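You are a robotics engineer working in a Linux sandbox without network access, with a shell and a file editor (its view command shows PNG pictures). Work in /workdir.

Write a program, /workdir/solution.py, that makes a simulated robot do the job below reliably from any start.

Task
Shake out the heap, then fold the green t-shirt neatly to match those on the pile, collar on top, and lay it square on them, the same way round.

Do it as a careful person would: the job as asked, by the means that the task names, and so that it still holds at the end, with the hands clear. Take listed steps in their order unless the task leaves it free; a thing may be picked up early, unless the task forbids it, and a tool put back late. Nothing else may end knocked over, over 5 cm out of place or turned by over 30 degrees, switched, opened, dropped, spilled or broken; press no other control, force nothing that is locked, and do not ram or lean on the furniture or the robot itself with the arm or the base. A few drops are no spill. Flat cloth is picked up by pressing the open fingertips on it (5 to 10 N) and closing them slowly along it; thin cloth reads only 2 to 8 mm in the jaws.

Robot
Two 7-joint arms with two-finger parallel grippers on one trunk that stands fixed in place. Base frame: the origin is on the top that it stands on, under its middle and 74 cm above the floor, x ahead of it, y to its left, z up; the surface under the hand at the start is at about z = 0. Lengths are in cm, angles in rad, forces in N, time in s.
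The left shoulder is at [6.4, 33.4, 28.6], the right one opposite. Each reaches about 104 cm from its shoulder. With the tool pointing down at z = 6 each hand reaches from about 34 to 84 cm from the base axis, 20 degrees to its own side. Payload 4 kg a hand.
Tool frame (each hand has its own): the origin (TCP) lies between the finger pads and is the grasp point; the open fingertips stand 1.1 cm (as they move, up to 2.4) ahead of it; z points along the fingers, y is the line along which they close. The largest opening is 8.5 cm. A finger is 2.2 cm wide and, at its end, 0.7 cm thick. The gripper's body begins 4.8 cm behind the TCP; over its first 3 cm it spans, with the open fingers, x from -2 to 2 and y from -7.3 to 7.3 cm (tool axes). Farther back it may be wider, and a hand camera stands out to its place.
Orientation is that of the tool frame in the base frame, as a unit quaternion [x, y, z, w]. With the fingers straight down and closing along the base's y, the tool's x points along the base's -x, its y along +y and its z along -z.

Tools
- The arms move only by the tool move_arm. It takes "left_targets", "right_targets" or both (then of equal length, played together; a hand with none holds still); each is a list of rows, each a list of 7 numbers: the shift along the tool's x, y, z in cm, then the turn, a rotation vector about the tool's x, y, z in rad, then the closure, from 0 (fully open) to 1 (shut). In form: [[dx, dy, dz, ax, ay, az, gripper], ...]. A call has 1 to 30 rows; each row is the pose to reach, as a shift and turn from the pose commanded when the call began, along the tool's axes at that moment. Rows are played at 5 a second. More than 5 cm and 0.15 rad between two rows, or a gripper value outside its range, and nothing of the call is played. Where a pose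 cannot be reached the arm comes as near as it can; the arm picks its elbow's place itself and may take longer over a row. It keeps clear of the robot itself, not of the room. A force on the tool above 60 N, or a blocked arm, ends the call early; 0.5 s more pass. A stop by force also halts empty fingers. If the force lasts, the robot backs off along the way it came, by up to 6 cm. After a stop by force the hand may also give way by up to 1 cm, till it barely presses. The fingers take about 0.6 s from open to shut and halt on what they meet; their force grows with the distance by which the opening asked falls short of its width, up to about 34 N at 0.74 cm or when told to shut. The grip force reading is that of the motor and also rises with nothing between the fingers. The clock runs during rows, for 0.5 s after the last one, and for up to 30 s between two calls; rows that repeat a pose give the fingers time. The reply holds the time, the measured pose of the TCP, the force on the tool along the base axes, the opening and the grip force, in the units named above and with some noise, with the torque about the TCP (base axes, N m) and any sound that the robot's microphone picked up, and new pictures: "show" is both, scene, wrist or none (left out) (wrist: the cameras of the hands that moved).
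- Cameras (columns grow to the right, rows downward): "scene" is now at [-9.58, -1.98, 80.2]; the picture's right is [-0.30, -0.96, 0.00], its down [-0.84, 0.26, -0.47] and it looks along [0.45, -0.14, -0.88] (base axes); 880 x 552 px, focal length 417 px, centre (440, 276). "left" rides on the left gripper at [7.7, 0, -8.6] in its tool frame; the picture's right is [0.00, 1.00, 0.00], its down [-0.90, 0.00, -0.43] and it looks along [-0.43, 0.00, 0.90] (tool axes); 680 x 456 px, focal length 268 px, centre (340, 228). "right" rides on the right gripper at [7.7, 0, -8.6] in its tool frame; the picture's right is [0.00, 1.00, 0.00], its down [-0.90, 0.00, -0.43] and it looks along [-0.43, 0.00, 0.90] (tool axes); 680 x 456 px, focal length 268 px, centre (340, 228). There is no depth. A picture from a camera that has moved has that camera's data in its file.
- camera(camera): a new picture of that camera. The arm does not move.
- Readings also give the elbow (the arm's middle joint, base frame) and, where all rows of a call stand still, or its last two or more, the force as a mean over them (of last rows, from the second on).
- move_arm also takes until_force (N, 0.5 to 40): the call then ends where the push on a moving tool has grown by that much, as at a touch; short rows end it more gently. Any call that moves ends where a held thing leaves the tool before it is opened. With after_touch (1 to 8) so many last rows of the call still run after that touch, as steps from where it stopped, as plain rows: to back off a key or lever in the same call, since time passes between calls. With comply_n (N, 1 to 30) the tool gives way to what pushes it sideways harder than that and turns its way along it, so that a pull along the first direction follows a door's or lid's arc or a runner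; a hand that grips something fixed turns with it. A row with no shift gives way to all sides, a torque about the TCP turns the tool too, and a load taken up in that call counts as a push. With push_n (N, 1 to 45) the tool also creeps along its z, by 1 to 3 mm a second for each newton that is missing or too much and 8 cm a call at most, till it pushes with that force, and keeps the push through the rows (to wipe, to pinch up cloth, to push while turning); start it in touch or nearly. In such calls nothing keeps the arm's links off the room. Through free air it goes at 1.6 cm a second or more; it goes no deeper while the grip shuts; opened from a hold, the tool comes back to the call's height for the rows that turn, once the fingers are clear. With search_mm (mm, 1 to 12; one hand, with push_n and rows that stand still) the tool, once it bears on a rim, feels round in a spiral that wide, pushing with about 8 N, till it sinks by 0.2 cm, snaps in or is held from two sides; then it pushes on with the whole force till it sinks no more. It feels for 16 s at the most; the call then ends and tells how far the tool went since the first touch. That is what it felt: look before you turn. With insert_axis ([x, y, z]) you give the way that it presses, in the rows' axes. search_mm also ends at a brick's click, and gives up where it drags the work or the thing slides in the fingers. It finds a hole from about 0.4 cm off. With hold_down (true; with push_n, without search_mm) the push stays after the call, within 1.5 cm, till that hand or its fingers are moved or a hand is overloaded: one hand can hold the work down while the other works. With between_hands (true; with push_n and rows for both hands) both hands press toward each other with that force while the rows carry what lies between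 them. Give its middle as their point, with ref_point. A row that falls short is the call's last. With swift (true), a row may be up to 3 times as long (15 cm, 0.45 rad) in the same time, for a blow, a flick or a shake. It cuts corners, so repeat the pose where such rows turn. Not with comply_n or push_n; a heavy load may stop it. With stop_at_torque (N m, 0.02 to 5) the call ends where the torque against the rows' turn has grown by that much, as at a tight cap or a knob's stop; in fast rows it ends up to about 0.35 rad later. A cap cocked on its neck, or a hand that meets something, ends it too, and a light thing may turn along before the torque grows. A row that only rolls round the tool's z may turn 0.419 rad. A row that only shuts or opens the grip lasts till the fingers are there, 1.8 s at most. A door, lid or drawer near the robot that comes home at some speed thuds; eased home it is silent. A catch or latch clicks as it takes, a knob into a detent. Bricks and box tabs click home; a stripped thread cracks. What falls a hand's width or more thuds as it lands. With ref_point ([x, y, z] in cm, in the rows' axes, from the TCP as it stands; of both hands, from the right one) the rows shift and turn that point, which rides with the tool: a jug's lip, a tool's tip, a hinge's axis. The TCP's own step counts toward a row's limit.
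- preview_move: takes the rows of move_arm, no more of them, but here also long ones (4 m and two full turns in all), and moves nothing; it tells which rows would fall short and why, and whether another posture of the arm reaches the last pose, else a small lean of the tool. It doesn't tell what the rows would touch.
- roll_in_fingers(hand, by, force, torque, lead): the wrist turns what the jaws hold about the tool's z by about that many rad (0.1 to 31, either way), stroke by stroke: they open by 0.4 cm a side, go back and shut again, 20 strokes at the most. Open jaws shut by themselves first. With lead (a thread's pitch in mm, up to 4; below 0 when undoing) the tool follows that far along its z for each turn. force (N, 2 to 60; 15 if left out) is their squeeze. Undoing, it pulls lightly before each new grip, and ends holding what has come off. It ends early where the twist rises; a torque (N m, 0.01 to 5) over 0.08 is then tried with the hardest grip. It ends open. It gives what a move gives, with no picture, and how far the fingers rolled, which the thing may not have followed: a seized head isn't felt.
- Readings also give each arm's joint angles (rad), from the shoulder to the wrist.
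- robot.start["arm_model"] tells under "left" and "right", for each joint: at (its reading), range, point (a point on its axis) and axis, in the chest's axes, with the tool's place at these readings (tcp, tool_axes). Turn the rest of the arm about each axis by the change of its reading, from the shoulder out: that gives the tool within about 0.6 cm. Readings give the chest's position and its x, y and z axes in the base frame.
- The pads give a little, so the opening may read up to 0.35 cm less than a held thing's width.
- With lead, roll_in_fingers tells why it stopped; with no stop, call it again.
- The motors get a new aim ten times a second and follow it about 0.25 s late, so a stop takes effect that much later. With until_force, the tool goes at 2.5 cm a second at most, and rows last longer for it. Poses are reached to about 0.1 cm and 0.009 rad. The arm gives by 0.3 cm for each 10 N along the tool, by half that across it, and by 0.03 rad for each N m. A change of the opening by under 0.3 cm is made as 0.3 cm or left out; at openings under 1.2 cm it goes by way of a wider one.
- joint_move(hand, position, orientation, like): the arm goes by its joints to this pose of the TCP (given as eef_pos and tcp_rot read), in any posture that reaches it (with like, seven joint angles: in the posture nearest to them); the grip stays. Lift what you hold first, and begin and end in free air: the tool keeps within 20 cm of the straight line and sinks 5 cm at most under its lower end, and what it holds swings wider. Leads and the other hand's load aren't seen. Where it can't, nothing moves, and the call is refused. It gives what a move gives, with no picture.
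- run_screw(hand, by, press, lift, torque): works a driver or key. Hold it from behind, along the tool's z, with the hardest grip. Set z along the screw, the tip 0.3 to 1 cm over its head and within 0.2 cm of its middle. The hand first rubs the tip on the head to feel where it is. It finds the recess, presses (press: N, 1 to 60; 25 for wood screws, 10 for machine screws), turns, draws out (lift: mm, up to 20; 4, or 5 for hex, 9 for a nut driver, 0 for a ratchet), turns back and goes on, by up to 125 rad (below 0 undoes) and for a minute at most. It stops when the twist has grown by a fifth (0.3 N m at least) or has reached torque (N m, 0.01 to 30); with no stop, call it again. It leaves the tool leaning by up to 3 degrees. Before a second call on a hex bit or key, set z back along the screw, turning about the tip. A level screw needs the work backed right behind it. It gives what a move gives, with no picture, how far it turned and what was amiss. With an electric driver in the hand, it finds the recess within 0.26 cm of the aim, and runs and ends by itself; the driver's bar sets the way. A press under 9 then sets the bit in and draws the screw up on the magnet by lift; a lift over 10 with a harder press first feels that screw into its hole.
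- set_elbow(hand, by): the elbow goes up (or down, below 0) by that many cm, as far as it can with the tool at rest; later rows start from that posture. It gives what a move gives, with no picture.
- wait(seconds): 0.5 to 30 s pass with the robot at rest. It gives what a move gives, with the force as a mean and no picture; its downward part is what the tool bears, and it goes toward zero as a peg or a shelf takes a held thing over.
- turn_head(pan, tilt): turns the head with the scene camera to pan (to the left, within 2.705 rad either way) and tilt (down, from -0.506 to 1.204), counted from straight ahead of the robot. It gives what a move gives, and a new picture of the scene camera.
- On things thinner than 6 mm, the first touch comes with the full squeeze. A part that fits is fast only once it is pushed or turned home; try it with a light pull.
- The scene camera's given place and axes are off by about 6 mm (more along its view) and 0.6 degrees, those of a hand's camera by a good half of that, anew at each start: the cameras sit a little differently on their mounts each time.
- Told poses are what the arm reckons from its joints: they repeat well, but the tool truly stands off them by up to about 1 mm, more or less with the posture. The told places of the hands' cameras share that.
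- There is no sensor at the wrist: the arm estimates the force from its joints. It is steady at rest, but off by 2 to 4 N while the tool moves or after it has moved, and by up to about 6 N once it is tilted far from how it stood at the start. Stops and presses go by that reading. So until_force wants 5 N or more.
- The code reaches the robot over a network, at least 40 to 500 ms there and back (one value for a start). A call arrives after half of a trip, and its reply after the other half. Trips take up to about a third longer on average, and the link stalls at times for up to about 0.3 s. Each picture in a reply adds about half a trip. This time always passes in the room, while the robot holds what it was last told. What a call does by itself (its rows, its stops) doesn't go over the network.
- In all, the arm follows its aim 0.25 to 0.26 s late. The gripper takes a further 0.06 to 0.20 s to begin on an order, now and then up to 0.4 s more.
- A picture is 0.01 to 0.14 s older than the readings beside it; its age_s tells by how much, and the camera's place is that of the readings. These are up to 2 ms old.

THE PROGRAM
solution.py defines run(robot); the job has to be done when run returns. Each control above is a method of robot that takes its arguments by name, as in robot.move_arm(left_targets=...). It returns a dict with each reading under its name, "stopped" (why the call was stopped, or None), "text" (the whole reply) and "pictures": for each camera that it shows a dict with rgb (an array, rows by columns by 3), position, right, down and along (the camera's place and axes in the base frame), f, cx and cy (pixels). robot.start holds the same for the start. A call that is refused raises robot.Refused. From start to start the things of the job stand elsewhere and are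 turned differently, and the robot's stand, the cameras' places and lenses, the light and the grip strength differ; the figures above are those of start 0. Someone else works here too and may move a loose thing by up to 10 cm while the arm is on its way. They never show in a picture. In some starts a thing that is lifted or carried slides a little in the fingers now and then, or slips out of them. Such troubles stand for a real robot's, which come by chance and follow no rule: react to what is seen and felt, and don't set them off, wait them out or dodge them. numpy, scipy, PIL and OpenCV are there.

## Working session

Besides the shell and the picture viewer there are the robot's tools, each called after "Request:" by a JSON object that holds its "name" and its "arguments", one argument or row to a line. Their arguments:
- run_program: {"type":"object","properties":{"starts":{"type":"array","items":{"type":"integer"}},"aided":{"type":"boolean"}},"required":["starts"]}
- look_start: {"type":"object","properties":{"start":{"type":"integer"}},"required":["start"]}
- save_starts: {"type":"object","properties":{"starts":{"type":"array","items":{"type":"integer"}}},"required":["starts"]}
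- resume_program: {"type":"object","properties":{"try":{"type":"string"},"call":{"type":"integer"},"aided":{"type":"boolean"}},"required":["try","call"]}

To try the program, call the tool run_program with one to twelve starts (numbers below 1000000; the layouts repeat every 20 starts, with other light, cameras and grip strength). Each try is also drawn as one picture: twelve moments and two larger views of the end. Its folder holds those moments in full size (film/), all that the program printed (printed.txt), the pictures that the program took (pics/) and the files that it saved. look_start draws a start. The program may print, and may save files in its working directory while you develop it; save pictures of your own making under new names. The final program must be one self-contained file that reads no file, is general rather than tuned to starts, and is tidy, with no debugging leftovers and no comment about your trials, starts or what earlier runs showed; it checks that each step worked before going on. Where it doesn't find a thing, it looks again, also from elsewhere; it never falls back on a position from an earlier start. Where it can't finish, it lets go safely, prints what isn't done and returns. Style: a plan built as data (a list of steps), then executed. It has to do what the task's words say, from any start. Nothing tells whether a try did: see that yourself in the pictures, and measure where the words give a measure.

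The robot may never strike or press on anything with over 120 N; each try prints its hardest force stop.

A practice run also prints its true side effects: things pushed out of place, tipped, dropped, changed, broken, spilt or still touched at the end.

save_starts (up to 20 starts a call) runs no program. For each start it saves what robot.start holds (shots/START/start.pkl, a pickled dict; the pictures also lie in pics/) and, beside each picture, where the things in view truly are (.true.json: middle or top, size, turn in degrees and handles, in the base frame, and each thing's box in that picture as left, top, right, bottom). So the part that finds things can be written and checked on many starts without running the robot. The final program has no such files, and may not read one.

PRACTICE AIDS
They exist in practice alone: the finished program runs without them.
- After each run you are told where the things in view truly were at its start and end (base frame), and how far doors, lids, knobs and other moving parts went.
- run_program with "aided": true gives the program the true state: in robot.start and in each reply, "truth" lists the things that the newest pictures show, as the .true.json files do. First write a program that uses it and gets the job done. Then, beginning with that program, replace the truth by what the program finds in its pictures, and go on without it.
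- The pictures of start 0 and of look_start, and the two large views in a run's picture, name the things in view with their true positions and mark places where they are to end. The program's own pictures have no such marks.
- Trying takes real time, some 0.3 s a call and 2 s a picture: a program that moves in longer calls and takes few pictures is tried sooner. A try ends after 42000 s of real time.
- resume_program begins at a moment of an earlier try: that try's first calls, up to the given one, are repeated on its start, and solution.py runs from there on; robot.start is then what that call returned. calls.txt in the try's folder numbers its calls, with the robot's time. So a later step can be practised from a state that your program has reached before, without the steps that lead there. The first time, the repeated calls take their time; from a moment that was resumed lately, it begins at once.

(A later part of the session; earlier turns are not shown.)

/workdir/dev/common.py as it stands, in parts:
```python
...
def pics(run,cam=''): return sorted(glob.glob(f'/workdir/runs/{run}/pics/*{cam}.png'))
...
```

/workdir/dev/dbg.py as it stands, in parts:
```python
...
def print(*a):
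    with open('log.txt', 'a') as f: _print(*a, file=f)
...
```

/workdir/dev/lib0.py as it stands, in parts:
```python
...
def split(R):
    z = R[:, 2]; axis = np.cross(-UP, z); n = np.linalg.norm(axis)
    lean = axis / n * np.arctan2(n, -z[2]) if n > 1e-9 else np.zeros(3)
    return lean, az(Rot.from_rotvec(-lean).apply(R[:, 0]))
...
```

Request:
{"name": "run_program", "arguments": {
  "starts": [0,1,2,3,6,7,11,13,14,15,16,19],
  "aided": true
}}

```text
start 0: the program ran to its end; ended at 239 s after 85 calls; force stops 0; side effects: none; picture: runs/008_start0/film.png
truly, at the start (base frame, cm): green club t-shirt middle [24.3, -17.7, 3.4], its own corners (two of the hem, then the upper outer ends) [[28.8, -11.1, 0.1], [25.2, -17.3, 0.1], [13.7, -15.3, 0.1], [33.7, -18.3, 0.1]], the middle of its top edge [17.0, -23.0, 0.8], 19% lying open; folded green t-shirt middle [42.0, -34.9, 5.2], turned 129.0 degrees; folded green t-shirt middle [40.8, -35.2, 3.1], turned 130.0 degrees; folded green t-shirt middle [41.5, -35.0, 1.0], turned 128.0 degrees
truly, at the end (base frame, cm): green club t-shirt middle [45.0, -32.6, 7.4], its own corners (two of the hem, then the upper outer ends) [[46.4, -22.2, 4.6], [55.2, -28.6, 3.2], [43.7, -39.2, 6.7], [34.8, -33.3, 6.3]], the middle of its top edge [33.1, -41.1, 6.5], 30% lying open; folded green t-shirt middle [42.0, -34.9, 5.2], turned 129.0 degrees; folded green t-shirt middle [40.8, -35.2, 3.1], turned 130.0 degrees; folded green t-shirt middle [41.5, -35.0, 1.0], turned 128.0 degrees

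start 1: the program ran to its end; ended at 215 s after 68 calls; force stops 0; side effects: none; picture: runs/008_start1/film.png
truly, at the start (base frame, cm): green club t-shirt middle [27.8, -10.8, 3.4], its own corners (two of the hem, then the upper outer ends) [[31.5, -3.8, 0.1], [28.5, -10.3, 0.1], [16.9, -9.5, 0.1], [37.1, -10.4, 0.1]], the middle of its top edge [21.0, -16.8, 0.8], 20% lying open; folded green t-shirt middle [45.5, -28.1, 5.2], turned 150.0 degrees; folded green t-shirt middle [44.9, -29.1, 3.1], turned 151.0 degrees; folded green t-shirt middle [45.8, -29.0, 1.0], turned 148.0 degrees
truly, at the end (base frame, cm): green club t-shirt middle [26.7, 3.3, 1.7], its own corners (two of the hem, then the upper outer ends) [[20.0, 8.3, 0.4], [10.2, 13.4, 0.3], [26.6, 6.2, 0.2], [30.2, -14.6, 0.7]], the middle of its top edge [24.7, 1.7, 3.4], 34% lying open

start 2: the program ran to its end; ended at 188 s after 74 calls; force stops 1, the hardest at 89 N; side effects: ts shirt is still touched; picture: runs/008_start2/film.png
truly, at the start (base frame, cm): green club t-shirt middle [22.5, -15.1, 3.4], its own corners (two of the hem, then the upper outer ends) [[28.6, -9.9, 0.1], [23.4, -14.9, 0.1], [12.9, -9.9, 0.1], [31.3, -18.2, 0.1]], the middle of its top edge [14.0, -18.2, 0.8], 20% lying open; folded green t-shirt middle [39.1, -33.5, 5.2], turned 112.0 degrees; folded green t-shirt middle [38.2, -33.7, 3.1], turned 113.0 degrees; folded green t-shirt middle [39.2, -34.1, 1.0], turned 110.0 degrees
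truly, at the end (base frame, cm): green club t-shirt middle [21.8, 4.9, 1.4], its own corners (two of the hem, then the upper outer ends) [[21.8, 8.7, 0.1], [9.0, 11.0, 0.3], [17.3, 21.7, 0.3], [30.4, -11.9, 0.5]], the middle of its top edge [13.2, -0.7, 0.2], 39% lying open; steam whistle middle [-9.0, 31.5, 0.9], turned 125.0 degrees; pressure gauge middle [-2.5, 37.9, 1.0], turned 143.0 degrees; leaflet middle [-17.3, -10.9, 13.3], turned 140.0 degrees; bronze injector middle [-20.5, 20.0, 0.9], turned 147.0 degrees

start 3: the program ran to its end; ended at 202 s after 74 calls; force stops 0; side effects: none; picture: runs/008_start3/film.png
truly, at the start (base frame, cm): green club t-shirt middle [25.9, -8.4, 3.4], its own corners (two of the hem, then the upper outer ends) [[32.9, -4.5, 0.1], [26.8, -8.4, 0.1], [17.5, -1.2, 0.1], [33.9, -13.2, 0.1]], the middle of its top edge [16.9, -9.6, 0.8], 20% lying open; folded green t-shirt middle [34.1, -32.6, 5.2], turned 160.0 degrees; folded green t-shirt middle [33.3, -33.2, 3.1], turned 161.0 degrees; folded green t-shirt middle [34.1, -32.8, 1.0], turned 159.0 degrees
truly, at the end (base frame, cm): green club t-shirt middle [35.1, -29.0, 8.0], its own corners (two of the hem, then the upper outer ends) [[29.8, -25.7, 6.4], [36.4, -29.6, 7.4], [38.3, -34.3, 8.2], [28.8, -32.6, 7.0]], the middle of its top edge [29.9, -42.1, 6.4], 28% lying open; folded green t-shirt middle [34.1, -32.6, 5.2], turned 160.0 degrees; folded green t-shirt middle [33.3, -33.2, 3.1], turned 161.0 degrees; folded green t-shirt middle [34.1, -32.8, 1.0], turned 159.0 degrees

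start 6: the program ran to its end; ended at 221 s after 73 calls; force stops 1, the hardest at 62 N; side effects: ts shirt is still touched; picture: runs/008_start6/film.png
truly, at the start (base frame, cm): green club t-shirt middle [24.2, -16.9, 3.4], its own corners (two of the hem, then the upper outer ends) [[26.4, -9.2, 0.1], [24.9, -16.3, 0.1], [13.3, -17.9, 0.1], [33.3, -14.6, 0.1]], the middle of its top edge [18.9, -24.2, 0.8], 20% lying open; folded green t-shirt middle [38.1, -32.8, 5.2], turned 117.0 degrees; folded green t-shirt middle [37.0, -32.9, 3.1], turned 118.0 degrees; folded green t-shirt middle [37.9, -33.2, 1.0], turned 116.0 degrees
truly, at the end (base frame, cm): green club t-shirt middle [23.6, 2.7, 1.5], its own corners (two of the hem, then the upper outer ends) [[24.4, 8.4, 0.1], [8.1, 12.3, 0.2], [17.7, 15.4, 1.8], [28.0, -12.9, 0.9]], the middle of its top edge [27.4, -4.2, 0.2], 33% lying open; steam whistle middle [-9.0, 31.5, 0.9], turned 125.0 degrees; pressure gauge middle [-2.5, 37.9, 1.0], turned 143.0 degrees; leaflet middle [-18.7, -10.9, 13.3], turned 123.0 degrees; folded green t-shirt middle [37.0, -32.9, 3.1], turned 118.0 degrees; folded green t-shirt middle [38.1, -32.8, 5.2], turned 117.0 degrees; folded green t-shirt middle [37.9, -33.2, 1.0], turned 116.0 degrees

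start 7: the program ran to its end; ended at 238 s after 86 calls; force stops 0; side effects: none; picture: runs/008_start7/film.png
truly, at the start (base frame, cm): green club t-shirt middle [28.4, -11.8, 3.4], its own corners (two of the hem, then the upper outer ends) [[33.9, -6.1, 0.1], [29.3, -11.6, 0.1], [18.3, -7.6, 0.1], [37.5, -14.0, 0.1]], the middle of its top edge [20.3, -15.8, 0.8], 20% lying open; folded green t-shirt middle [46.0, -32.2, 5.2], turned 152.0 degrees; folded green t-shirt middle [45.3, -33.1, 3.1], turned 153.0 degrees; folded green t-shirt middle [46.2, -33.0, 1.0], turned 151.0 degrees
truly, at the end (base frame, cm): green club t-shirt middle [45.8, -30.3, 7.8], its own corners (two of the hem, then the upper outer ends) [[48.0, -29.1, 6.4], [44.7, -34.5, 8.3], [47.1, -31.0, 7.4], [43.5, -33.7, 6.3]], the middle of its top edge [40.3, -40.7, 6.4], 30% lying open; folded green t-shirt middle [46.0, -32.2, 5.2], turned 152.0 degrees; folded green t-shirt middle [45.3, -33.1, 3.1], turned 153.0 degrees; folded green t-shirt middle [46.2, -33.0, 1.0], turned 151.0 degrees

start 11: the program ran to its end; ended at 218 s after 84 calls; force stops 0; side effects: ts shirt is still touched; picture: runs/008_start11/film.png
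truly, at the start (base frame, cm): green club t-shirt middle [29.6, -14.3, 3.4], its own corners (two of the hem, then the upper outer ends) [[32.3, -6.8, 0.1], [30.2, -13.7, 0.1], [18.6, -14.4, 0.1], [38.8, -12.6, 0.1]], the middle of its top edge [23.7, -21.2, 0.8], 20% lying open; folded green t-shirt middle [51.0, -27.7, 5.2], turned 121.0 degrees; folded green t-shirt middle [49.6, -27.6, 3.1], turned 122.0 degrees; folded green t-shirt middle [50.6, -27.9, 1.0], turned 120.0 degrees
truly, at the end (base frame, cm): green club t-shirt middle [22.3, 5.0, 1.4], its own corners (two of the hem, then the upper outer ends) [[22.8, 7.2, 0.4], [10.5, 12.4, 0.2], [10.8, 22.6, 0.5], [30.0, -12.6, 0.7]], the middle of its top edge [12.4, -1.5, 0.2], 47% lying open; folded green t-shirt middle [51.0, -27.7, 5.2], turned 121.0 degrees; folded green t-shirt middle [49.6, -27.6, 3.1], turned 122.0 degrees; folded green t-shirt middle [50.6, -27.9, 1.0], turned 120.0 degrees; leaflet middle [-22.4, -9.1, 13.3], turned 147.0 degrees

start 13: the program ran to its end; ended at 215 s after 74 calls; force stops 0; side effects: none; picture: runs/008_start13/film.png
truly, at the start (base frame, cm): green club t-shirt middle [21.3, -16.2, 3.4], its own corners (two of the hem, then the upper outer ends) [[27.1, -10.8, 0.1], [22.2, -16.0, 0.1], [11.5, -11.5, 0.1], [30.3, -18.9, 0.1]], the middle of its top edge [13.0, -19.7, 0.8], 20% lying open; folded green t-shirt middle [38.9, -32.8, 5.2], turned 141.0 degrees; folded green t-shirt middle [38.4, -34.0, 3.1], turned 142.0 degrees; folded green t-shirt middle [39.0, -33.7, 1.0], turned 140.0 degrees
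truly, at the end (base frame, cm): green club t-shirt middle [38.8, -31.9, 7.8], its own corners (two of the hem, then the upper outer ends) [[33.9, -40.8, 6.4], [32.4, -37.9, 6.4], [40.2, -34.3, 7.4], [36.7, -29.4, 6.5]], the middle of its top edge [32.2, -39.9, 7.6], 27% lying open; folded green t-shirt middle [38.9, -32.8, 5.2], turned 141.0 degrees; folded green t-shirt middle [38.4, -34.0, 3.1], turned 142.0 degrees; folded green t-shirt middle [39.0, -33.7, 1.0], turned 140.0 degrees

start 14: the program ran to its end; ended at 249 s after 86 calls; force stops 0; side effects: none; picture: runs/008_start14/film.png
truly, at the start (base frame, cm): green club t-shirt middle [25.7, -14.2, 3.4], its own corners (two of the hem, then the upper outer ends) [[27.8, -6.4, 0.1], [26.4, -13.5, 0.1], [14.8, -15.2, 0.1], [34.8, -11.7, 0.1]], the middle of its top edge [20.4, -21.5, 0.8], 20% lying open; folded green t-shirt middle [35.7, -33.7, 5.2], turned 154.0 degrees; folded green t-shirt middle [35.0, -34.5, 3.1], turned 155.0 degrees; folded green t-shirt middle [35.9, -34.3, 1.0], turned 153.0 degrees
truly, at the end (base frame, cm): green club t-shirt middle [37.0, -30.1, 7.5], its own corners (two of the hem, then the upper outer ends) [[32.5, -24.0, 6.4], [44.2, -21.1, 0.6], [38.3, -36.7, 7.6], [31.9, -29.5, 6.9]], the middle of its top edge [31.8, -43.5, 6.4], 31% lying open; folded green t-shirt middle [35.7, -33.7, 5.2], turned 154.0 degrees; folded green t-shirt middle [35.0, -34.5, 3.1], turned 155.0 degrees; folded green t-shirt middle [35.9, -34.3, 1.0], turned 153.0 degrees

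start 15: the program ran to its end; ended at 216 s after 75 calls; force stops 0; side effects: ts shirt is still touched; picture: runs/008_start15/film.png
truly, at the start (base frame, cm): green club t-shirt middle [25.6, -14.1, 3.4], its own corners (two of the hem, then the upper outer ends) [[28.5, -6.6, 0.1], [26.4, -13.5, 0.1], [14.7, -14.0, 0.1], [34.9, -12.6, 0.1]], the middle of its top edge [19.7, -20.8, 0.8], 20% lying open; folded green t-shirt middle [41.5, -25.8, 5.2], turned 157.0 degrees; folded green t-shirt middle [40.7, -26.5, 3.1], turned 158.0 degrees; folded green t-shirt middle [41.6, -26.3, 1.0], turned 155.0 degrees
truly, at the end (base frame, cm): green club t-shirt middle [25.2, -5.4, 24.3], its own corners (two of the hem, then the upper outer ends) [[28.6, 1.7, 6.6], [29.2, -3.0, 19.8], [17.9, -3.9, 26.1], [21.9, -6.2, 8.9]], the middle of its top edge [20.3, -11.3, 33.0], 14% lying open; folded green t-shirt middle [41.5, -25.8, 5.2], turned 157.0 degrees

start 16: the program ran to its end; ended at 234 s after 86 calls; force stops 0; side effects: none; picture: runs/008_start16/film.png
truly, at the start (base frame, cm): green club t-shirt middle [28.4, -9.5, 3.4], its own corners (two of the hem, then the upper outer ends) [[34.6, -4.3, 0.1], [29.4, -9.3, 0.1], [18.9, -4.1, 0.1], [37.2, -12.6, 0.1]], the middle of its top edge [19.9, -12.5, 0.8], 20% lying open; folded green t-shirt middle [40.4, -26.4, 5.2], turned 143.0 degrees; folded green t-shirt middle [39.9, -27.7, 3.1], turned 144.0 degrees; folded green t-shirt middle [40.6, -27.5, 1.0], turned 141.0 degrees
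truly, at the end (base frame, cm): green club t-shirt middle [42.6, -24.1, 8.3], its own corners (two of the hem, then the upper outer ends) [[38.0, -14.9, 6.3], [42.5, -28.8, 6.8], [43.2, -28.9, 8.8], [37.0, -22.6, 7.2]], the middle of its top edge [34.7, -34.5, 6.4], 25% lying open; folded green t-shirt middle [40.3, -27.3, 5.2], turned 137.0 degrees; folded green t-shirt middle [40.2, -28.1, 3.1], turned 142.0 degrees; folded green t-shirt middle [40.8, -27.8, 1.0], turned 140.0 degrees

start 19: the program ran to its end; ended at 234 s after 74 calls; force stops 0; side effects: none; picture: runs/008_start19/film.png
truly, at the start (base frame, cm): green club t-shirt middle [20.0, -6.9, 3.4], its own corners (two of the hem, then the upper outer ends) [[27.1, -3.2, 0.1], [20.9, -6.9, 0.1], [11.9, 0.5, 0.1], [27.8, -11.9, 0.1]], the middle of its top edge [11.0, -7.9, 0.8], 20% lying open; folded green t-shirt middle [38.0, -21.4, 5.2], turned 146.0 degrees; folded green t-shirt middle [37.6, -22.6, 3.1], turned 147.0 degrees; folded green t-shirt middle [38.3, -22.5, 1.0], turned 145.0 degrees
truly, at the end (base frame, cm): green club t-shirt middle [19.0, 5.0, 1.4], its own corners (two of the hem, then the upper outer ends) [[19.2, -13.2, 0.2], [9.9, 16.5, 0.4], [11.6, 25.3, 1.2], [29.6, -10.6, 0.1]], the middle of its top edge [13.8, 3.6, 2.0], 39% lying open; leaflet middle [-20.2, -7.0, 13.3], turned 143.0 degrees; folded green t-shirt middle [38.0, -21.4, 5.2], turned 146.0 degrees; steam whistle middle [-16.0, 38.6, 0.9], turned 125.0 degrees; folded green t-shirt middle [37.6, -22.6, 3.1], turned 147.0 degrees; folded green t-shirt middle [38.3, -22.5, 1.0], turned 145.0 degrees; red handwheel middle [-22.3, 32.9, 0.9], turned 135.0 degrees
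```

```bash
cd /workdir/runs; for s in 0 1 2 3 6 7 11 13 14 15 16 19; do echo "=== $s"; grep -v '^#\|^    [lr] p=\|^    T' 008_start$s/log.txt | cut -c1-420 | grep -v '^    !' | grep -v '^  File\|^    [a-z]\|^$\|^G1\|^layout' ; done
```

```text
=== 0
pile Block(frame=Frame(origin=array([ 42.25, -34.78,   5.77]), angle=39.0), length=21.62353071673325, width=17.684413829410722) [ 45.06 -32.41   5.77] [-0.23  1.07]
half 23
hem Frame(origin=array([37.13,  4.68,  0.4 ]), angle=22.043294207256416) 0.31475662026890416 Frame(origin=array([29.91,  1.2 ,  0.4 ]), angle=22.043294207256416) 31.704192084338978
half 13.360680022150069
shoulders Frame(origin=array([30.24, -1.38,  0.4 ]), angle=7.0) {'left': array([15.2,  2.4,  0.4]), 'right': array([16.8, -8.2,  0.4])} {'left': array([17.8,  8.8,  0.4]), 'right': array([ 21. , -13.8,   0.4])}
half 12.45
half-folded Frame(origin=array([24.01,  3.9 ,  0.4 ]), angle=23.5) Frame(origin=array([30.6 ,  6.77,  0.4 ]), angle=22.165566531540247) bow 0.26 length 21.3 tips [array([-21.9,   9.3]), array([-20.7,  -8.5])] sides (Frame(origin=array([28.14,  6.18,  0.4 ]), angle=22.165566531540247), 33.08762052828587)
shoulders Frame(origin=array([24.03,  3.91,  0.4 ]), angle=23.5) {'left': array([6.83, 7.09, 0.4 ]), 'right': array([14.63, -8.91,  0.4 ])} {'left': array([ 9.03, 13.69,  0.4 ]), 'right': array([ 21.23, -10.71,   0.4 ])}
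half 14.14001466274891
half-folded Frame(origin=array([22.75,  2.11,  0.4 ]), angle=24.0) Frame(origin=array([33.01,  6.68,  0.4 ]), angle=26.632378410901563) bow 0.13 length 24.09 tips [array([-24.,   6.]), array([-24.1,  -4. ])] sides (Frame(origin=array([30.47,  6.17,  0.4 ]), angle=26.632378410901563), 33.04709544449056)
stack [1.7 0.4] 91.5 17.983489540713727 25.718254183744804
=== 1
pile Block(frame=Frame(origin=array([ 45.54, -27.86,   6.38]), angle=60.5), length=21.600842803376732, width=17.6956913140739) [ 47.4  -24.61   6.38] [-3.68 -2.36]
half 23
hem Frame(origin=array([36.67, -0.03,  0.4 ]), angle=23.285282458176283) 0.24239218846272015 Frame(origin=array([29.54, -3.69,  0.4 ]), angle=23.285282458176283) 32.5699200217043
half 13.785445720230932
shoulders Frame(origin=array([24.59, -0.93,  0.4 ]), angle=-2.0) {'left': array([9.6, 5.8, 0.4]), 'right': array([ 9.8, -4.6,  0.4])} {'left': array([13.6, 11.6,  0.4]), 'right': array([ 12.8, -10.8,   0.4])}
half 12.45
half-folded Frame(origin=array([24.14,  4.43,  0.4 ]), angle=27.0) Frame(origin=array([29.36,  7.09,  0.4 ]), angle=17.129129988951124) bow 1.68 length 19.65 tips [array([-21. ,   1.7]), array([-18.3, -12.1])] sides (Frame(origin=array([27.63,  4.21,  0.4 ]), angle=17.129129988951124), 35.233672361702794)
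shoulders Frame(origin=array([24.14,  4.41,  0.4 ]), angle=28.0) {'left': array([8.83, 2.49, 0.4 ]), 'right': array([15.23, -9.71,  0.4 ])} {'left': array([6.63, 9.09, 0.4 ]), 'right': array([ 22.03, -10.51,   0.4 ])}
half 12.963145670335576
FAILED stack Traceback (most recent call last):
    ~~~~^^
                                            ~~~~~~~~~~~~~^^
<run_path>.Trouble: no printed green cloth is in view
=== 2
pile Block(frame=Frame(origin=array([ 39.39, -33.8 ,   5.02]), angle=22.5), length=22.243029137104422, width=18.062027649500024) [ 42.69 -32.31   5.02] [3.87 0.57]
half 23
hem Frame(origin=array([37.14,  4.5 ,  0.4 ]), angle=21.910785049704195) 0.3067958885822315 Frame(origin=array([29.59,  1.83,  0.4 ]), angle=21.910785049704195) 31.188160074232307
half 12.396216602840159
shoulders Frame(origin=array([25.  ,  0.03,  0.4 ]), angle=4.0) {'left': array([10. ,  5.2,  0.4]), 'right': array([10.8, -5.6,  0.4])} {'left': array([12.2, 10.2,  0.4]), 'right': array([ 13.8, -10.2,   0.4])}
half 10.731324449943076
half-folded Frame(origin=array([23.74,  4.01,  0.4 ]), angle=25.5) Frame(origin=array([28.98,  6.51,  0.4 ]), angle=25.159772546788425) bow 0.89 length 19.74 tips [array([-21.1,   9.5]), array([-18.3, -10. ])] sides (Frame(origin=array([26.72,  5.45,  0.4 ]), angle=25.159772546788425), 40.64808561320158)
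shoulders Frame(origin=array([23.74,  4.03,  0.4 ]), angle=25.5) {'left': array([5.83, 6.09, 0.4 ]), 'right': array([ 16.63, -10.31,   0.4 ])} {'left': array([ 8.63, 10.69,  0.4 ]), 'right': array([22.03, -9.51,  0.4 ])}
half 12.620231020900723
half-folded Frame(origin=array([23.89,  2.46,  0.4 ]), angle=17.5) Frame(origin=array([31.9 ,  4.99,  0.4 ]), angle=24.74521111572122) bow 1.78 length 19.18 tips [array([-18.4,  12.3]), array([-20. ,  -3.5])] sides (Frame(origin=array([29.35,  4.55,  0.4 ]), angle=24.74521111572122), 20.444946753776552)
FAILED stack Traceback (most recent call last):
    ~~~~^^
    ~~~~~~~~~~^^^^^^^^^^^^^^^^^^^^^^^^^^^^^^
    ~~~~~~~~~~~~~~~^^^^^^^^^^^^^^^^^^^^^^^^^^^^^^^^^^^^^^^^^^^^^^^^^^^^^^^^^^^^^^^^^^^^^^^^^^^^^^^^
                    Leg(above(0.08), 0.0, 3), Leg(above(0.2), rows=3), Leg(above(3.0)), show="wrist")
                    ^^^^^^^^^^^^^^^^^^^^^^^^^^^^^^^^^^^^^^^^^^^^^^^^^^^^^^^^^^^^^^^^^^^^^^^^^^^^^^^^^
<run_path>.Trouble: stopped in row 7 (left hand): the force on the tool passed its limit at 89 N (the readings are from after the stop) (hand on the other arm); the commanded pose is now the measured one
=== 3
pile Block(frame=Frame(origin=array([ 34.18, -32.41,   5.91]), angle=71.5), length=21.776265142078255, width=17.604359121972806) [ 35.35 -28.92   5.91] [0.65 1.26]
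half 23
hem Frame(origin=array([34.95,  8.11,  0.4 ]), angle=15.83733111225001) 0.46598238133057457 Frame(origin=array([27.63,  4.6 ,  0.4 ]), angle=15.83733111225001) 32.37784511330048
half 13.75761781134845
shoulders Frame(origin=array([32.32, -3.5 ,  0.4 ]), angle=8.0) {'left': array([16.74, -0.34,  0.4 ]), 'right': array([ 18.94, -10.54,   0.4 ])} {'left': array([19.74,  7.46,  0.4 ]), 'right': array([ 24.14, -17.34,   0.4 ])}
half 13.8
half-folded Frame(origin=array([23.17,  3.83,  0.4 ]), angle=23.5) Frame(origin=array([30.94,  7.2 ,  0.4 ]), angle=26.47433416723542) bow 0.2 length 21.67 tips [array([-20.7,  10.8]), array([-22.7,  -3.1])] sides (Frame(origin=array([28.68,  6.12,  0.4 ]), angle=26.47433416723542), 32.95668409748572)
half-folded Frame(origin=array([23.19,  3.75,  0.4 ]), angle=24.5) Frame(origin=array([30.92,  7.28,  0.4 ]), angle=26.382297265575822) bow 0.18 length 21.65 tips [array([-20.7,  10.3]), array([-22.6,  -3.1])] sides (Frame(origin=array([28.72,  6.09,  0.4 ]), angle=26.382297265575822), 32.8743888592894)
stack [2.4 0.4] 90.5 18.178690033074524 20.45008714157994
=== 6
pile Block(frame=Frame(origin=array([ 38.31, -33.04,   5.26]), angle=27.0), length=22.067081192187718, width=18.06349596826333) [ 41.4  -31.31   5.26] [ 1.15 -1.15]
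half 22.225589942225245
hem Frame(origin=array([36.65,  1.91,  0.4 ]), angle=23.355848795814357) 0.41561320914791394 Frame(origin=array([29.49, -1.67,  0.4 ]), angle=23.355848795814357) 32.14826222514873
half 13.574169908536557
shoulders Frame(origin=array([24.14,  0.63,  0.4 ]), angle=-4.0) {'left': array([10. ,  7.8,  0.4]), 'right': array([ 9.4, -2.6,  0.4])} {'left': array([14. , 13.6,  0.4]), 'right': array([12.2, -8.8,  0.4])}
half 11.75
half-folded Frame(origin=array([24.84,  3.55,  0.4 ]), angle=27.0) Frame(origin=array([30.97,  6.68,  0.4 ]), angle=25.423045463827513) bow 0.28 length 20.53 tips [array([-20.4,   9.1]), array([-20.6,  -8.1])] sides (Frame(origin=array([28.26,  6.56,  0.4 ]), angle=25.423045463827513), 33.410286089192546)
shoulders Frame(origin=array([24.84,  3.55,  0.4 ]), angle=27.0) {'left': array([8.63, 6.09, 0.4 ]), 'right': array([15.83, -9.51,  0.4 ])} {'left': array([ 5.03, 12.09,  0.4 ]), 'right': array([ 22.63, -11.11,   0.4 ])}
half 15.060219778561244
half-folded Frame(origin=array([27.47,  2.29,  0.4 ]), angle=18.0) Frame(origin=array([32.26,  3.84,  0.4 ]), angle=26.461844091196618) bow 0.96 length 16.07 tips [array([-15.2,  12.3]), array([-17. ,  -7.6])] sides (Frame(origin=array([28.01,  6.78,  0.4 ]), angle=26.461844091196618), 29.55956802882288)
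FAILED stack Traceback (most recent call last):
    ~~~~^^
    ~~~~~~~~~~^^^^^^^^^^^^^^^^^^^^^^^^^^^^^^
    ~~~~~~~~~~~~~~~^^^^^^^^^^^^^^^^^^^^^^^^^^^^^^^^^^^^^^^^^^^^^^^^^^^^^^^^^^^^^^^^^^^^^^^^^^^^^^^^
                    Leg(above(0.08), 0.0, 3), Leg(above(0.2), rows=3), Leg(above(3.0)), show="wrist")
                    ^^^^^^^^^^^^^^^^^^^^^^^^^^^^^^^^^^^^^^^^^^^^^^^^^^^^^^^^^^^^^^^^^^^^^^^^^^^^^^^^^
<run_path>.Trouble: stopped in row 8 (left hand): the force on the tool passed its limit at 62 N (the readings are from after the stop) (hand on the other arm); the commanded pose is now the measured one
=== 7
pile Block(frame=Frame(origin=array([ 46.07, -32.06,   6.22]), angle=62.5), length=21.674819851571435, width=17.630957443812665) [ 47.78 -28.76   6.22] [-0.52  1.41]
half 24
hem Frame(origin=array([36.81,  3.96,  0.4 ]), angle=22.229317952462498) 0.3409292066713771 Frame(origin=array([29.41,  0.91,  0.4 ]), angle=22.229317952462498) 32.34786054014367
half 14.70356886233713
shoulders Frame(origin=array([23.99, -0.31,  0.4 ]), angle=4.5) {'left': array([9. , 4.4, 0.4]), 'right': array([ 9.8, -6. ,  0.4])} {'left': array([11.8, 10.8,  0.4]), 'right': array([ 13.4, -12. ,   0.4])}
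half 12.45
half-folded Frame(origin=array([24.41,  3.04,  0.4 ]), angle=23.5) Frame(origin=array([30.6 ,  5.74,  0.4 ]), angle=24.386959323102765) bow 0.45 length 20.92 tips [array([-20.9,  10.1]), array([-21.,  -9.])] sides (Frame(origin=array([28.16,  5.06,  0.4 ]), angle=24.386959323102765), 32.4449500131833)
shoulders Frame(origin=array([24.4 ,  3.04,  0.4 ]), angle=23.5) {'left': array([7.43, 6.09, 0.4 ]), 'right': array([ 15.43, -11.31,   0.4 ])} {'left': array([10.03, 12.49,  0.4 ]), 'right': array([ 22.23, -13.11,   0.4 ])}
half 14.679210133149368
half-folded Frame(origin=array([22.01,  3.19,  0.4 ]), angle=24.0) Frame(origin=array([31.3 ,  7.32,  0.4 ]), angle=31.669077578156305) bow 0.77 length 22.12 tips [array([-21.5,   8.3]), array([-22.7,  -1.3])] sides (Frame(origin=array([27.78,  8.26,  0.4 ]), angle=31.669077578156305), 27.705572757369552)
stack [ 1.1 -0.2] 92.5 20.029505412574764 22.71628126998429
=== 11
pile Block(frame=Frame(origin=array([ 51.31, -27.95,   4.89]), angle=32.0), length=21.889024663792195, width=17.95776775878437) [ 54.25 -25.87   4.89] [ 2.95 -1.47]
half 23
hem Frame(origin=array([37.5 ,  5.18,  0.4 ]), angle=21.08727574045374) 0.36801612652549776 Frame(origin=array([30.03,  2.33,  0.4 ]), angle=21.08727574045374) 30.45335550235166
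half 12.726803737245856
shoulders Frame(origin=array([25.2, -0.2,  0.4]), angle=0.0) {'left': array([10.6,  5. ,  0.4]), 'right': array([10.8, -5.6,  0.4])} {'left': array([14. , 11. ,  0.4]), 'right': array([ 14.6, -11.4,   0.4])}
half 12.45
half-folded Frame(origin=array([24.22,  4.05,  0.4 ]), angle=26.0) Frame(origin=array([31.32,  7.51,  0.4 ]), angle=24.369154027351325) bow 0.42 length 20.93 tips [array([-21.5,   9. ]), array([-20.4, -10.3])] sides (Frame(origin=array([29.09,  6.39,  0.4 ]), angle=24.369154027351325), 33.46950405187279)
shoulders Frame(origin=array([24.2 ,  4.08,  0.4 ]), angle=26.0) {'left': array([8.03, 6.89, 0.4 ]), 'right': array([ 17.03, -10.31,   0.4 ])} {'left': array([ 8.43, 13.69,  0.4 ]), 'right': array([ 23.63, -12.71,   0.4 ])}
half 15.731546211728032
half-folded Frame(origin=array([22.38,  4.41,  0.4 ]), angle=19.5) Frame(origin=array([30.91,  7.43,  0.4 ]), angle=26.206618555147383) bow 1.54 length 21.34 tips [array([-21.1,   6.2]), array([-21.6,  -3.8])] sides (Frame(origin=array([27.84,  8.  ,  0.4 ]), angle=26.206618555147383), 29.553839123858424)
FAILED stack Traceback (most recent call last):
    ~~~~^^
    ~~~~~~~~~~^^^^^^^^^^^^^^^^^^^^^^^^^^^^^^
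    ~~~~~~~~~~~~~~~^^
<run_path>.Trouble: nothing is in the right hand
half-folded Frame(origin=array([23.03,  4.1 ,  0.4 ]), angle=20.5) Frame(origin=array([31.2 ,  7.15,  0.4 ]), angle=26.75569616714255) bow 1.21 length 21.56 tips [array([-21.3,   6.2]), array([-21.8,  -3.8])] sides (Frame(origin=array([28.03,  7.89,  0.4 ]), angle=26.75569616714255), 28.659873849215764)
FAILED stack Traceback (most recent call last):
    ~~~~^^
    ~~~~~~~~~~^^^^^^^^^^^^^^^^^^^^^^^^^^^^^^
    ~~~~~~~~~~~~~~~^^
<run_path>.Trouble: nothing is in the right hand
=== 13
pile Block(frame=Frame(origin=array([ 39.16, -32.66,   6.64]), angle=52.0), length=21.62927921324092, width=17.74540826917474) [ 41.43 -29.81   6.64] [-0.36 -2.06]
half 23
hem Frame(origin=array([36.73,  0.76,  0.4 ]), angle=23.524679042152474) 0.2733563497580638 Frame(origin=array([29.59, -2.88,  0.4 ]), angle=23.524679042152474) 32.65760417703075
half 14.828826991103863
shoulders Frame(origin=array([23.54,  0.37,  0.4 ]), angle=0.0) {'left': array([8.4, 6. , 0.4]), 'right': array([ 8.8, -4.6,  0.4])} {'left': array([12.6, 13.6,  0.4]), 'right': array([ 12.6, -12.2,   0.4])}
half 13.8
half-folded Frame(origin=array([24.11,  4.36,  0.4 ]), angle=27.0) Frame(origin=array([30.52,  7.62,  0.4 ]), angle=24.052663989020765) bow 0.25 length 21.81 tips [array([-22.2,   8.4]), array([-21.4, -10.5])] sides (Frame(origin=array([28.21,  6.68,  0.4 ]), angle=24.052663989020765), 33.17514185777323)
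half-folded Frame(origin=array([24.16,  4.38,  0.4 ]), angle=27.0) Frame(origin=array([30.54,  7.63,  0.4 ]), angle=24.122358808596502) bow 0.26 length 21.74 tips [array([-22.1,   8.7]), array([-21.4, -10.7])] sides (Frame(origin=array([28.22,  6.69,  0.4 ]), angle=24.122358808596502), 33.174906655362264)
stack [-0.4  0.9] -1.0 21.836747435345025 18.950989834933644
=== 14
pile Block(frame=Frame(origin=array([ 35.72, -33.44,   5.93]), angle=63.0), length=21.63228719238417, width=17.604073636430748) [ 37.33 -30.01   5.93] [-3.04  0.47]
half 23
hem Frame(origin=array([36.02,  5.83,  0.4 ]), angle=22.00207272919575) 0.2689383199126181 Frame(origin=array([28.81,  2.3 ,  0.4 ]), angle=22.00207272919575) 31.601958336840795
half 13.303107068330979
shoulders Frame(origin=array([30.11, -1.15,  0.4 ]), angle=4.5) {'left': array([15. ,  3.2,  0.4]), 'right': array([16. , -7.4,  0.4])} {'left': array([17.6,  8. ,  0.4]), 'right': array([ 19. , -11.8,   0.4])}
half 10.482599462476799
half-folded Frame(origin=array([24.9 ,  4.57,  0.4 ]), angle=23.5) Frame(origin=array([30.67,  7.08,  0.4 ]), angle=23.294273139815516) bow 0.53 length 20.23 tips [array([-20.7,   9.8]), array([-19.8, -10. ])] sides (Frame(origin=array([28.84,  5.  ,  0.4 ]), angle=23.294273139815516), 35.82541750491127)
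shoulders Frame(origin=array([24.9 ,  4.58,  0.4 ]), angle=23.5) {'left': array([7.83, 7.89, 0.4 ]), 'right': array([16.43, -9.91,  0.4 ])} {'left': array([ 9.63, 12.89,  0.4 ]), 'right': array([ 21.63, -11.31,   0.4 ])}
half 14.005924625881976
half-folded Frame(origin=array([23.6 ,  2.52,  0.4 ]), angle=24.0) Frame(origin=array([31.87,  6.2 ,  0.4 ]), angle=17.60063360245038) bow 0.95 length 21.84 tips [array([-22.8,   3.1]), array([-20.9,  -6.9])] sides (Frame(origin=array([29.82,  4.39,  0.4 ]), angle=17.60063360245038), 26.146499449941345)
stack [1.9 0.8] -88.0 18.699574975719784 25.41774417185026
=== 15
pile Block(frame=Frame(origin=array([ 41.54, -25.53,   5.52]), angle=69.0), length=21.620445406108026, width=17.843214378097432) [ 43.04 -22.11   5.52] [2.   1.82]
half 22.304242323006477
hem Frame(origin=array([33.01,  3.29,  0.4 ]), angle=22.842702036085907) 0.22951499648597457 Frame(origin=array([26.01, -0.69,  0.4 ]), angle=22.842702036085907) 32.240460989695265
half 12.92078601485381
shoulders Frame(origin=array([23.96, -0.29,  0.4 ]), angle=-2.5) {'left': array([10.31,  7.09,  0.4 ]), 'right': array([ 9.91, -3.11,  0.4 ])} {'left': array([14.51, 12.89,  0.4 ]), 'right': array([12.71, -9.51,  0.4 ])}
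half 12.45
half-folded Frame(origin=array([26.69,  1.63,  0.4 ]), angle=23.5) Frame(origin=array([32.11,  3.98,  0.4 ]), angle=20.682491437362934) bow 0.33 length 20.32 tips [array([-20.2,   8.6]), array([-20.5, -11. ])] sides (Frame(origin=array([29.25,  4.49,  0.4 ]), angle=20.682491437362934), 30.759314796014927)
shoulders Frame(origin=array([26.69,  1.63,  0.4 ]), angle=23.5) {'left': array([10.23,  4.89,  0.4 ]), 'right': array([ 16.83, -13.51,   0.4 ])} {'left': array([ 9.63, 11.69,  0.4 ]), 'right': array([ 23.63, -12.71,   0.4 ])}
half 14.565560778013994
half-folded Frame(origin=array([22.71,  1.86,  0.4 ]), angle=16.5) Frame(origin=array([32.96,  4.89,  0.4 ]), angle=22.301068103212597) bow 0.52 length 17.82 tips [array([-17.2,  11.6]), array([-18.4,  -7.1])] sides (Frame(origin=array([29.24,  7.36,  0.4 ]), angle=22.301068103212597), 28.302038691536687)
FAILED stack Traceback (most recent call last):
    ~~~~^^
    ~~~~~~~~~~~~~~~^^^^^^^^^^^^^^^^^^^^^^^^^^^^^^^^^^^^^^^^^^^^^^^^^^^^^^^^^^^^^^^^^^^^^^^^^^^^^^^^^^^^^^^^^^^^^
                    Leg(line(goal, 9.2, 35.5)), Leg(line(goal, 9.2, 35.5), rows=2), show="both")
                    ^^^^^^^^^^^^^^^^^^^^^^^^^^^^^^^^^^^^^^^^^^^^^^^^^^^^^^^^^^^^^^^^^^^^^^^^^^^^
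<run_path>.Trouble: stopped in row 11 (right hand): the arm was blocked (hand on the other arm); the commanded pose is now the measured one
=== 16
pile Block(frame=Frame(origin=array([ 40.55, -26.22,   6.09]), angle=54.5), length=21.66291672266217, width=17.818737135287748) [ 42.77 -23.34   6.09] [ 1.13 -3.19]
half 23
hem Frame(origin=array([36.23,  6.78,  0.4 ]), angle=18.587234919028614) 0.2297966967505588 Frame(origin=array([28.92,  3.43,  0.4 ]), angle=18.587234919028614) 30.37694153067419
half 13.688504569834992
shoulders Frame(origin=array([24.27,  1.05,  0.4 ]), angle=-5.5) {'left': array([10.4,  8.2,  0.4]), 'right': array([ 9.4, -2.6,  0.4])} {'left': array([14.4, 14. ,  0.4]), 'right': array([12. , -9. ,  0.4])}
half 12.45
half-folded Frame(origin=array([24.24,  3.29,  0.4 ]), angle=25.0) Frame(origin=array([30.17,  6.05,  0.4 ]), angle=27.203518823845968) bow 0.98 length 21.22 tips [array([-21.3,   9.2]), array([-21.1,  -7.5])] sides (Frame(origin=array([26.95,  6.85,  0.4 ]), angle=27.203518823845968), 32.78024074521687)
shoulders Frame(origin=array([24.26,  3.26,  0.4 ]), angle=25.0) {'left': array([7.03, 4.49, 0.4 ]), 'right': array([ 14.83, -10.31,   0.4 ])} {'left': array([ 6.63, 11.29,  0.4 ]), 'right': array([ 21.63, -11.91,   0.4 ])}
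half 14.313399291992011
half-folded Frame(origin=array([24.85,  3.11,  0.4 ]), angle=15.5) Frame(origin=array([32.15,  5.13,  0.4 ]), angle=18.97513790997701) bow 1.05 length 21.25 tips [array([-21.1,   6. ]), array([-21.4,  -3.9])] sides (Frame(origin=array([29.15,  6.16,  0.4 ]), angle=18.97513790997701), 26.016292014723895)
stack [2.5 0.9] -85.5 18.509895488306153 18.21666792310133
=== 19
pile Block(frame=Frame(origin=array([ 38.06, -21.3 ,   5.01]), angle=56.5), length=21.575781111154562, width=17.575247182543908) [ 40.11 -18.15   5.01] [0.54 0.58]
half 21.41385165714253
hem Frame(origin=array([32.88,  5.74,  0.4 ]), angle=24.82979273068508) 0.2814849341173628 Frame(origin=array([25.56,  2.52,  0.4 ]), angle=24.82979273068508) 31.5226260814751
half 13.261450935102783
shoulders Frame(origin=array([20.82,  3.33,  0.4 ]), angle=0.0) {'left': array([ 8.12, 11.28,  0.4 ]), 'right': array([ 6.92, -0.12,  0.4 ])} {'left': array([11.12, 17.48,  0.4 ]), 'right': array([ 9.52, -6.52,  0.4 ])}
half 12.526637102698498
half-folded Frame(origin=array([22.76,  4.71,  0.4 ]), angle=23.5) Frame(origin=array([28.43,  7.18,  0.4 ]), angle=22.485847551078304) bow 0.38 length 19.38 tips [array([-19.7,   9.3]), array([-19., -10.])] sides (Frame(origin=array([26.54,  5.22,  0.4 ]), angle=22.485847551078304), 32.86166557255292)
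shoulders Frame(origin=array([22.76,  4.71,  0.4 ]), angle=23.5) {'left': array([6.65, 8.26, 0.4 ]), 'right': array([14.65, -9.34,  0.4 ])} {'left': array([ 7.45, 15.06,  0.4 ]), 'right': array([ 20.65, -12.54,   0.4 ])}
half 15.797058540778572
half-folded Frame(origin=array([20.78,  5.89,  0.4 ]), angle=20.5) Frame(origin=array([25.28,  7.57,  0.4 ]), angle=17.060851844404063) bow 1.81 length 14.46 tips [array([-15.3,   8.8]), array([-13.6, -10.8])] sides (Frame(origin=array([23.73,  4.12,  0.4 ]), angle=17.060851844404063), 34.51443298054263)
FAILED stack Traceback (most recent call last):
    ~~~~^^
    ~~~~~~~~~~^^^^^^^^^^^^^^^^^^^^^^^^^^^^^^
    ~~~~~~~~~~~~~~~^^^^^^^^^^^^^^^^^^^^^^^^^^^^^^^^^^^^^^^^^^^^^^^^^^^^^^^^^^^^^^^^^^^^^^^^^^^^^^^^
                    Leg(above(0.08), 0.0, 3), Leg(above(0.2), rows=3), Leg(above(3.0)), show="wrist")
                    ^^^^^^^^^^^^^^^^^^^^^^^^^^^^^^^^^^^^^^^^^^^^^^^^^^^^^^^^^^^^^^^^^^^^^^^^^^^^^^^^^
<run_path>.Trouble: stopped in row 4 (right hand): the arm was blocked (hand on the other arm); the commanded pose is now the measured one
```

View /workdir/runs/008_start0/film.png

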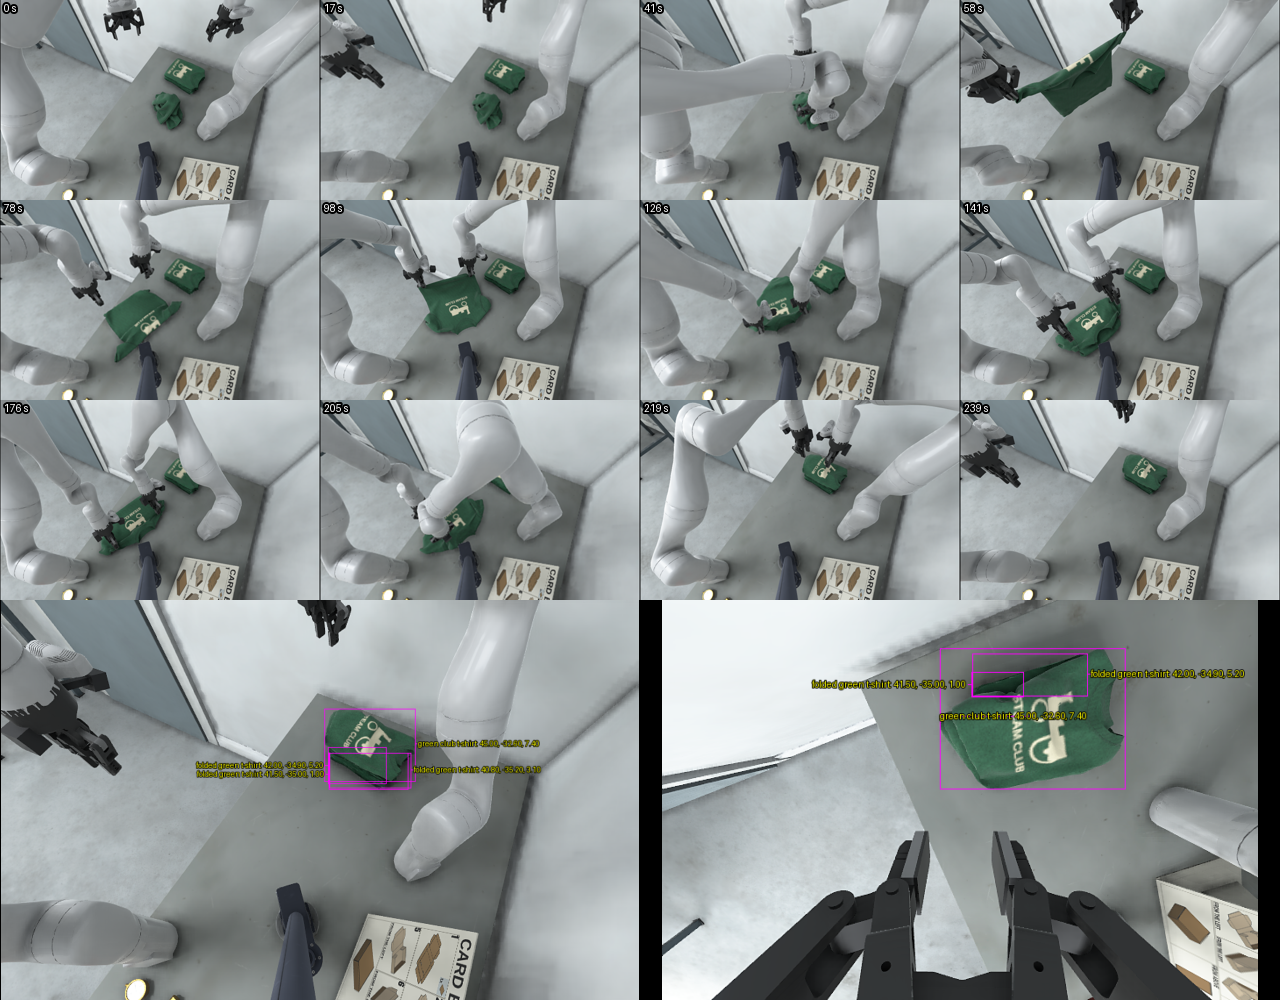

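```bash
cd /workdir/runs; ls 008_start13/pics | grep png | tr '\n' ' '; echo; grep '^#' 008_start13/log.txt | cut -c1-120
```

```text
000_left.png 000_right.png 000_scene.png 001_scene.png 005_right.png 008_right.png 010_right.png 013_right.png 014_scene.png 016_right.png 020_left.png 021_right.png 022_left.png 022_right.png 027_scene.png 028_left.png 028_right.png 028_scene.png 029_scene.png 033_right.png 037_left.png 038_right.png 039_left.png 039_right.png 043_scene.png 044_left.png 044_right.png 044_scene.png 045_scene.png 049_right.png 053_left.png 054_right.png 055_left.png 055_right.png 059_scene.png 060_left.png 060_right.png 060_scene.png 061_scene.png 064_right.png 067_right.png 069_right.png 073_left.png 074_right.png 075_left.png 075_right.png 077_left.png 077_right.png 077_scene.png 078_left.png 078_right.png 078_scene.png 079_left.png 079_right.png 079_scene.png 080_scene.png 085_right.png 087_right.png 089_right.png 090_scene.png 
#1 find_pile/search turn_head rows= t=1.2 real=4 
#2 find_pile/look/travel joint_move rows=0 t=8.2 real=19  
#3 find_pile/look/look_down/travel joint_move rows=0 t=12.1 real=29  
#4 find_pile/look/look_down camera rows= t=None real=31 
#5 find_pile/look/look_down/travel joint_move rows=0 t=16.9 real=42  
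#6 find_pile/look/look_down camera rows= t=None real=44 
#7 find_pile/look/look_down/travel joint_move rows=0 t=21.8 real=55  
#8 find_pile/look/look_down camera rows= t=None real=56 
#9 find_pile/measure_pile/look/look_down/travel joint_move rows=0 t=23.3 real=59  
#10 find_pile/measure_pile/look/look_down camera rows= t=None real=60 
#11 shake_out/search turn_head rows= t=25.0 real=64 
#12 shake_out/look/look_down/travel joint_move rows=0 t=29.2 real=74  
#13 shake_out/look/look_down camera rows= t=None real=75 
#14 shake_out/pinch/travel joint_move rows=0 t=36.6 real=94  
#15 shake_out/pinch/travel joint_move rows=0 t=40.9 real=105  
#16 shake_out/pinch camera rows= t=None real=107 
#17 shake_out/pinch camera rows= t=None real=109 
#18 shake_out/pinch move_arm rows=13 t=51.0 real=584  
#19 shake_out move_arm rows=13 t=54.9 real=786  
#20 shake_out/stretch move_arm rows=5 t=56.6 real=859  
#21 shake_out/shake move_arm rows=8 t=59.4 real=980  
#22 shake_out/release move_arm rows=10 t=62.5 real=1097  
#23 shake_out/release move_arm rows=7 t=65.2 real=1178  
#24 spread/see_shirt/look/travel joint_move rows=0 t=69.4 real=1188  
#25 spread/see_shirt/look/look_down/travel joint_move rows=0 t=72.6 real=1196  
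#26 spread/see_shirt/look/look_down camera rows= t=None real=1199 
#27 spread/pinch/travel joint_move rows=0 t=76.8 real=1209  
#28 spread/pinch/travel joint_move rows=0 t=79.5 real=1215  
#29 spread/pinch camera rows= t=None real=1218 
#30 spread/pinch camera rows= t=None real=1219 
#31 spread/pinch move_arm rows=13 t=89.3 real=1520  
#32 spread move_arm rows=10 t=92.4 real=1626  
#33 spread/stretch move_arm rows=3 t=93.8 real=1673  
#34 spread/shake move_arm rows=8 t=96.3 real=1752  
#35 spread/release move_arm rows=14 t=100.1 real=1873  
#36 spread/release move_arm rows=7 t=102.9 real=1950  
#37 halve/see_shirt/look/travel joint_move rows=0 t=106.4 real=1980  
#38 halve/see_shirt/look/look_down/travel joint_move rows=0 t=110.9 real=1993  
#39 halve/see_shirt/look/look_down camera rows= t=None real=1995 
#40 halve/pinch/travel joint_move rows=0 t=117.9 real=2010  
#41 halve/pinch/travel joint_move rows=0 t=120.7 real=2018  
#42 halve/pinch camera rows= t=None real=2019 
#43 halve/pinch camera rows= t=None real=2021 
#44 halve/pinch move_arm rows=13 t=131.1 real=2343  
#45 halve move_arm rows=10 t=134.1 real=2451  
#46 halve/stretch move_arm rows=3 t=135.5 real=2494  
#47 halve/shake move_arm rows=8 t=138.1 real=2569  
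#48 halve/release move_arm rows=24 t=144.1 real=2769  
#49 halve/release move_arm rows=7 t=146.7 real=2839  
#50 check_half/see_half/see_shirt/look/travel joint_move rows=0 t=149.4 real=2846  
#51 check_half/see_half/see_shirt/look/look_down/travel joint_move rows=0 t=152.5 real=2853  
#52 check_half/see_half/see_shirt/look/look_down camera rows= t=None real=2855 
#53 stack/measure_pile/look/look_down/travel joint_move rows=0 t=156.6 real=2864  
#54 stack/measure_pile/look/look_down camera rows= t=None real=2866 
#55 stack/see_half/see_shirt/look/look_down/travel joint_move rows=0 t=159.8 real=2874  
#56 stack/see_half/see_shirt/look/look_down camera rows= t=None real=2875 
#57 stack/pinch/travel joint_move rows=0 t=162.5 real=2881  
#58 stack/pinch/travel joint_move rows=0 t=167.2 real=2893  
#59 stack/pinch camera rows= t=None real=2896 
#60 stack/pinch camera rows= t=None real=2898 
#61 stack/pinch move_arm rows=13 t=178.1 real=3338  
#62 stack move_arm rows=18 t=183.1 real=3696  
#63 stack move_arm rows=9 t=186.1 real=3867  
#64 stack/release move_arm rows=12 t=189.8 real=4042  
#65 stack/release move_arm rows=7 t=193.2 real=4105  
#66 inspect move_arm rows=3 t=194.8 real=4109  
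#67 inspect/look/travel joint_move rows=0 t=202.0 real=4125  
#68 inspect/look/look_down/travel joint_move rows=0 t=209.3 real=4140  
#69 inspect/look/look_down camera rows= t=None real=4143 
#70 inspect/look/look_down/travel joint_move rows=0 t=211.7 real=4148  
#71 inspect/look/look_down camera rows= t=None real=4149 
#72 inspect/look/look_down/travel joint_move rows=0 t=214.4 real=4154  
#73 inspect/look/look_down camera rows= t=None real=4156 
#74 inspect camera rows= t=None real=4158 
```

```bash
cd /workdir/dev; cat > v8.py <<'E'
from common import *
import re,sys,os
def calls(run):
    "picture paths by log tag"
    out=[]; P=pics(run); idx=sorted({int(os.path.basename(p)[:3]) for p in P})
    L=[l.split() for l in open(f'/workdir/runs/{run}/log.txt') if l.startswith('#')]
    C=[l for l in open(f'/workdir/runs/{run}/calls.txt')]
    return L,C
if __name__=='__main__':
    L,C=calls('008_start13'); print(''.join(c[:110].rstrip()+'\n' for c in C[:40]))
E
python3 v8.py
```

```text
1 1.2 s turn_head
2 8.2 s joint_move
3 12.1 s joint_move
4 12.3 s camera
5 16.9 s joint_move
6 17.2 s camera
7 21.8 s joint_move
8 22.1 s camera
9 23.3 s joint_move
10 23.5 s camera
11 25.0 s turn_head
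12 29.2 s joint_move
13 29.4 s camera
14 36.6 s joint_move
15 40.9 s joint_move
16 41.3 s camera
17 41.6 s camera
18 51.0 s move_arm
19 54.9 s move_arm
20 56.6 s move_arm
21 59.4 s move_arm
22 62.5 s move_arm
23 65.2 s move_arm
24 69.4 s joint_move
25 72.6 s joint_move
26 72.8 s camera
27 76.8 s joint_move
28 79.5 s joint_move
29 79.8 s camera
30 80.2 s camera
31 89.3 s move_arm
32 92.4 s move_arm
33 93.8 s move_arm
34 96.3 s move_arm
35 100.1 s move_arm
36 102.9 s move_arm
37 106.4 s joint_move
38 110.9 s joint_move
39 111.2 s camera
40 117.9 s joint_move
```

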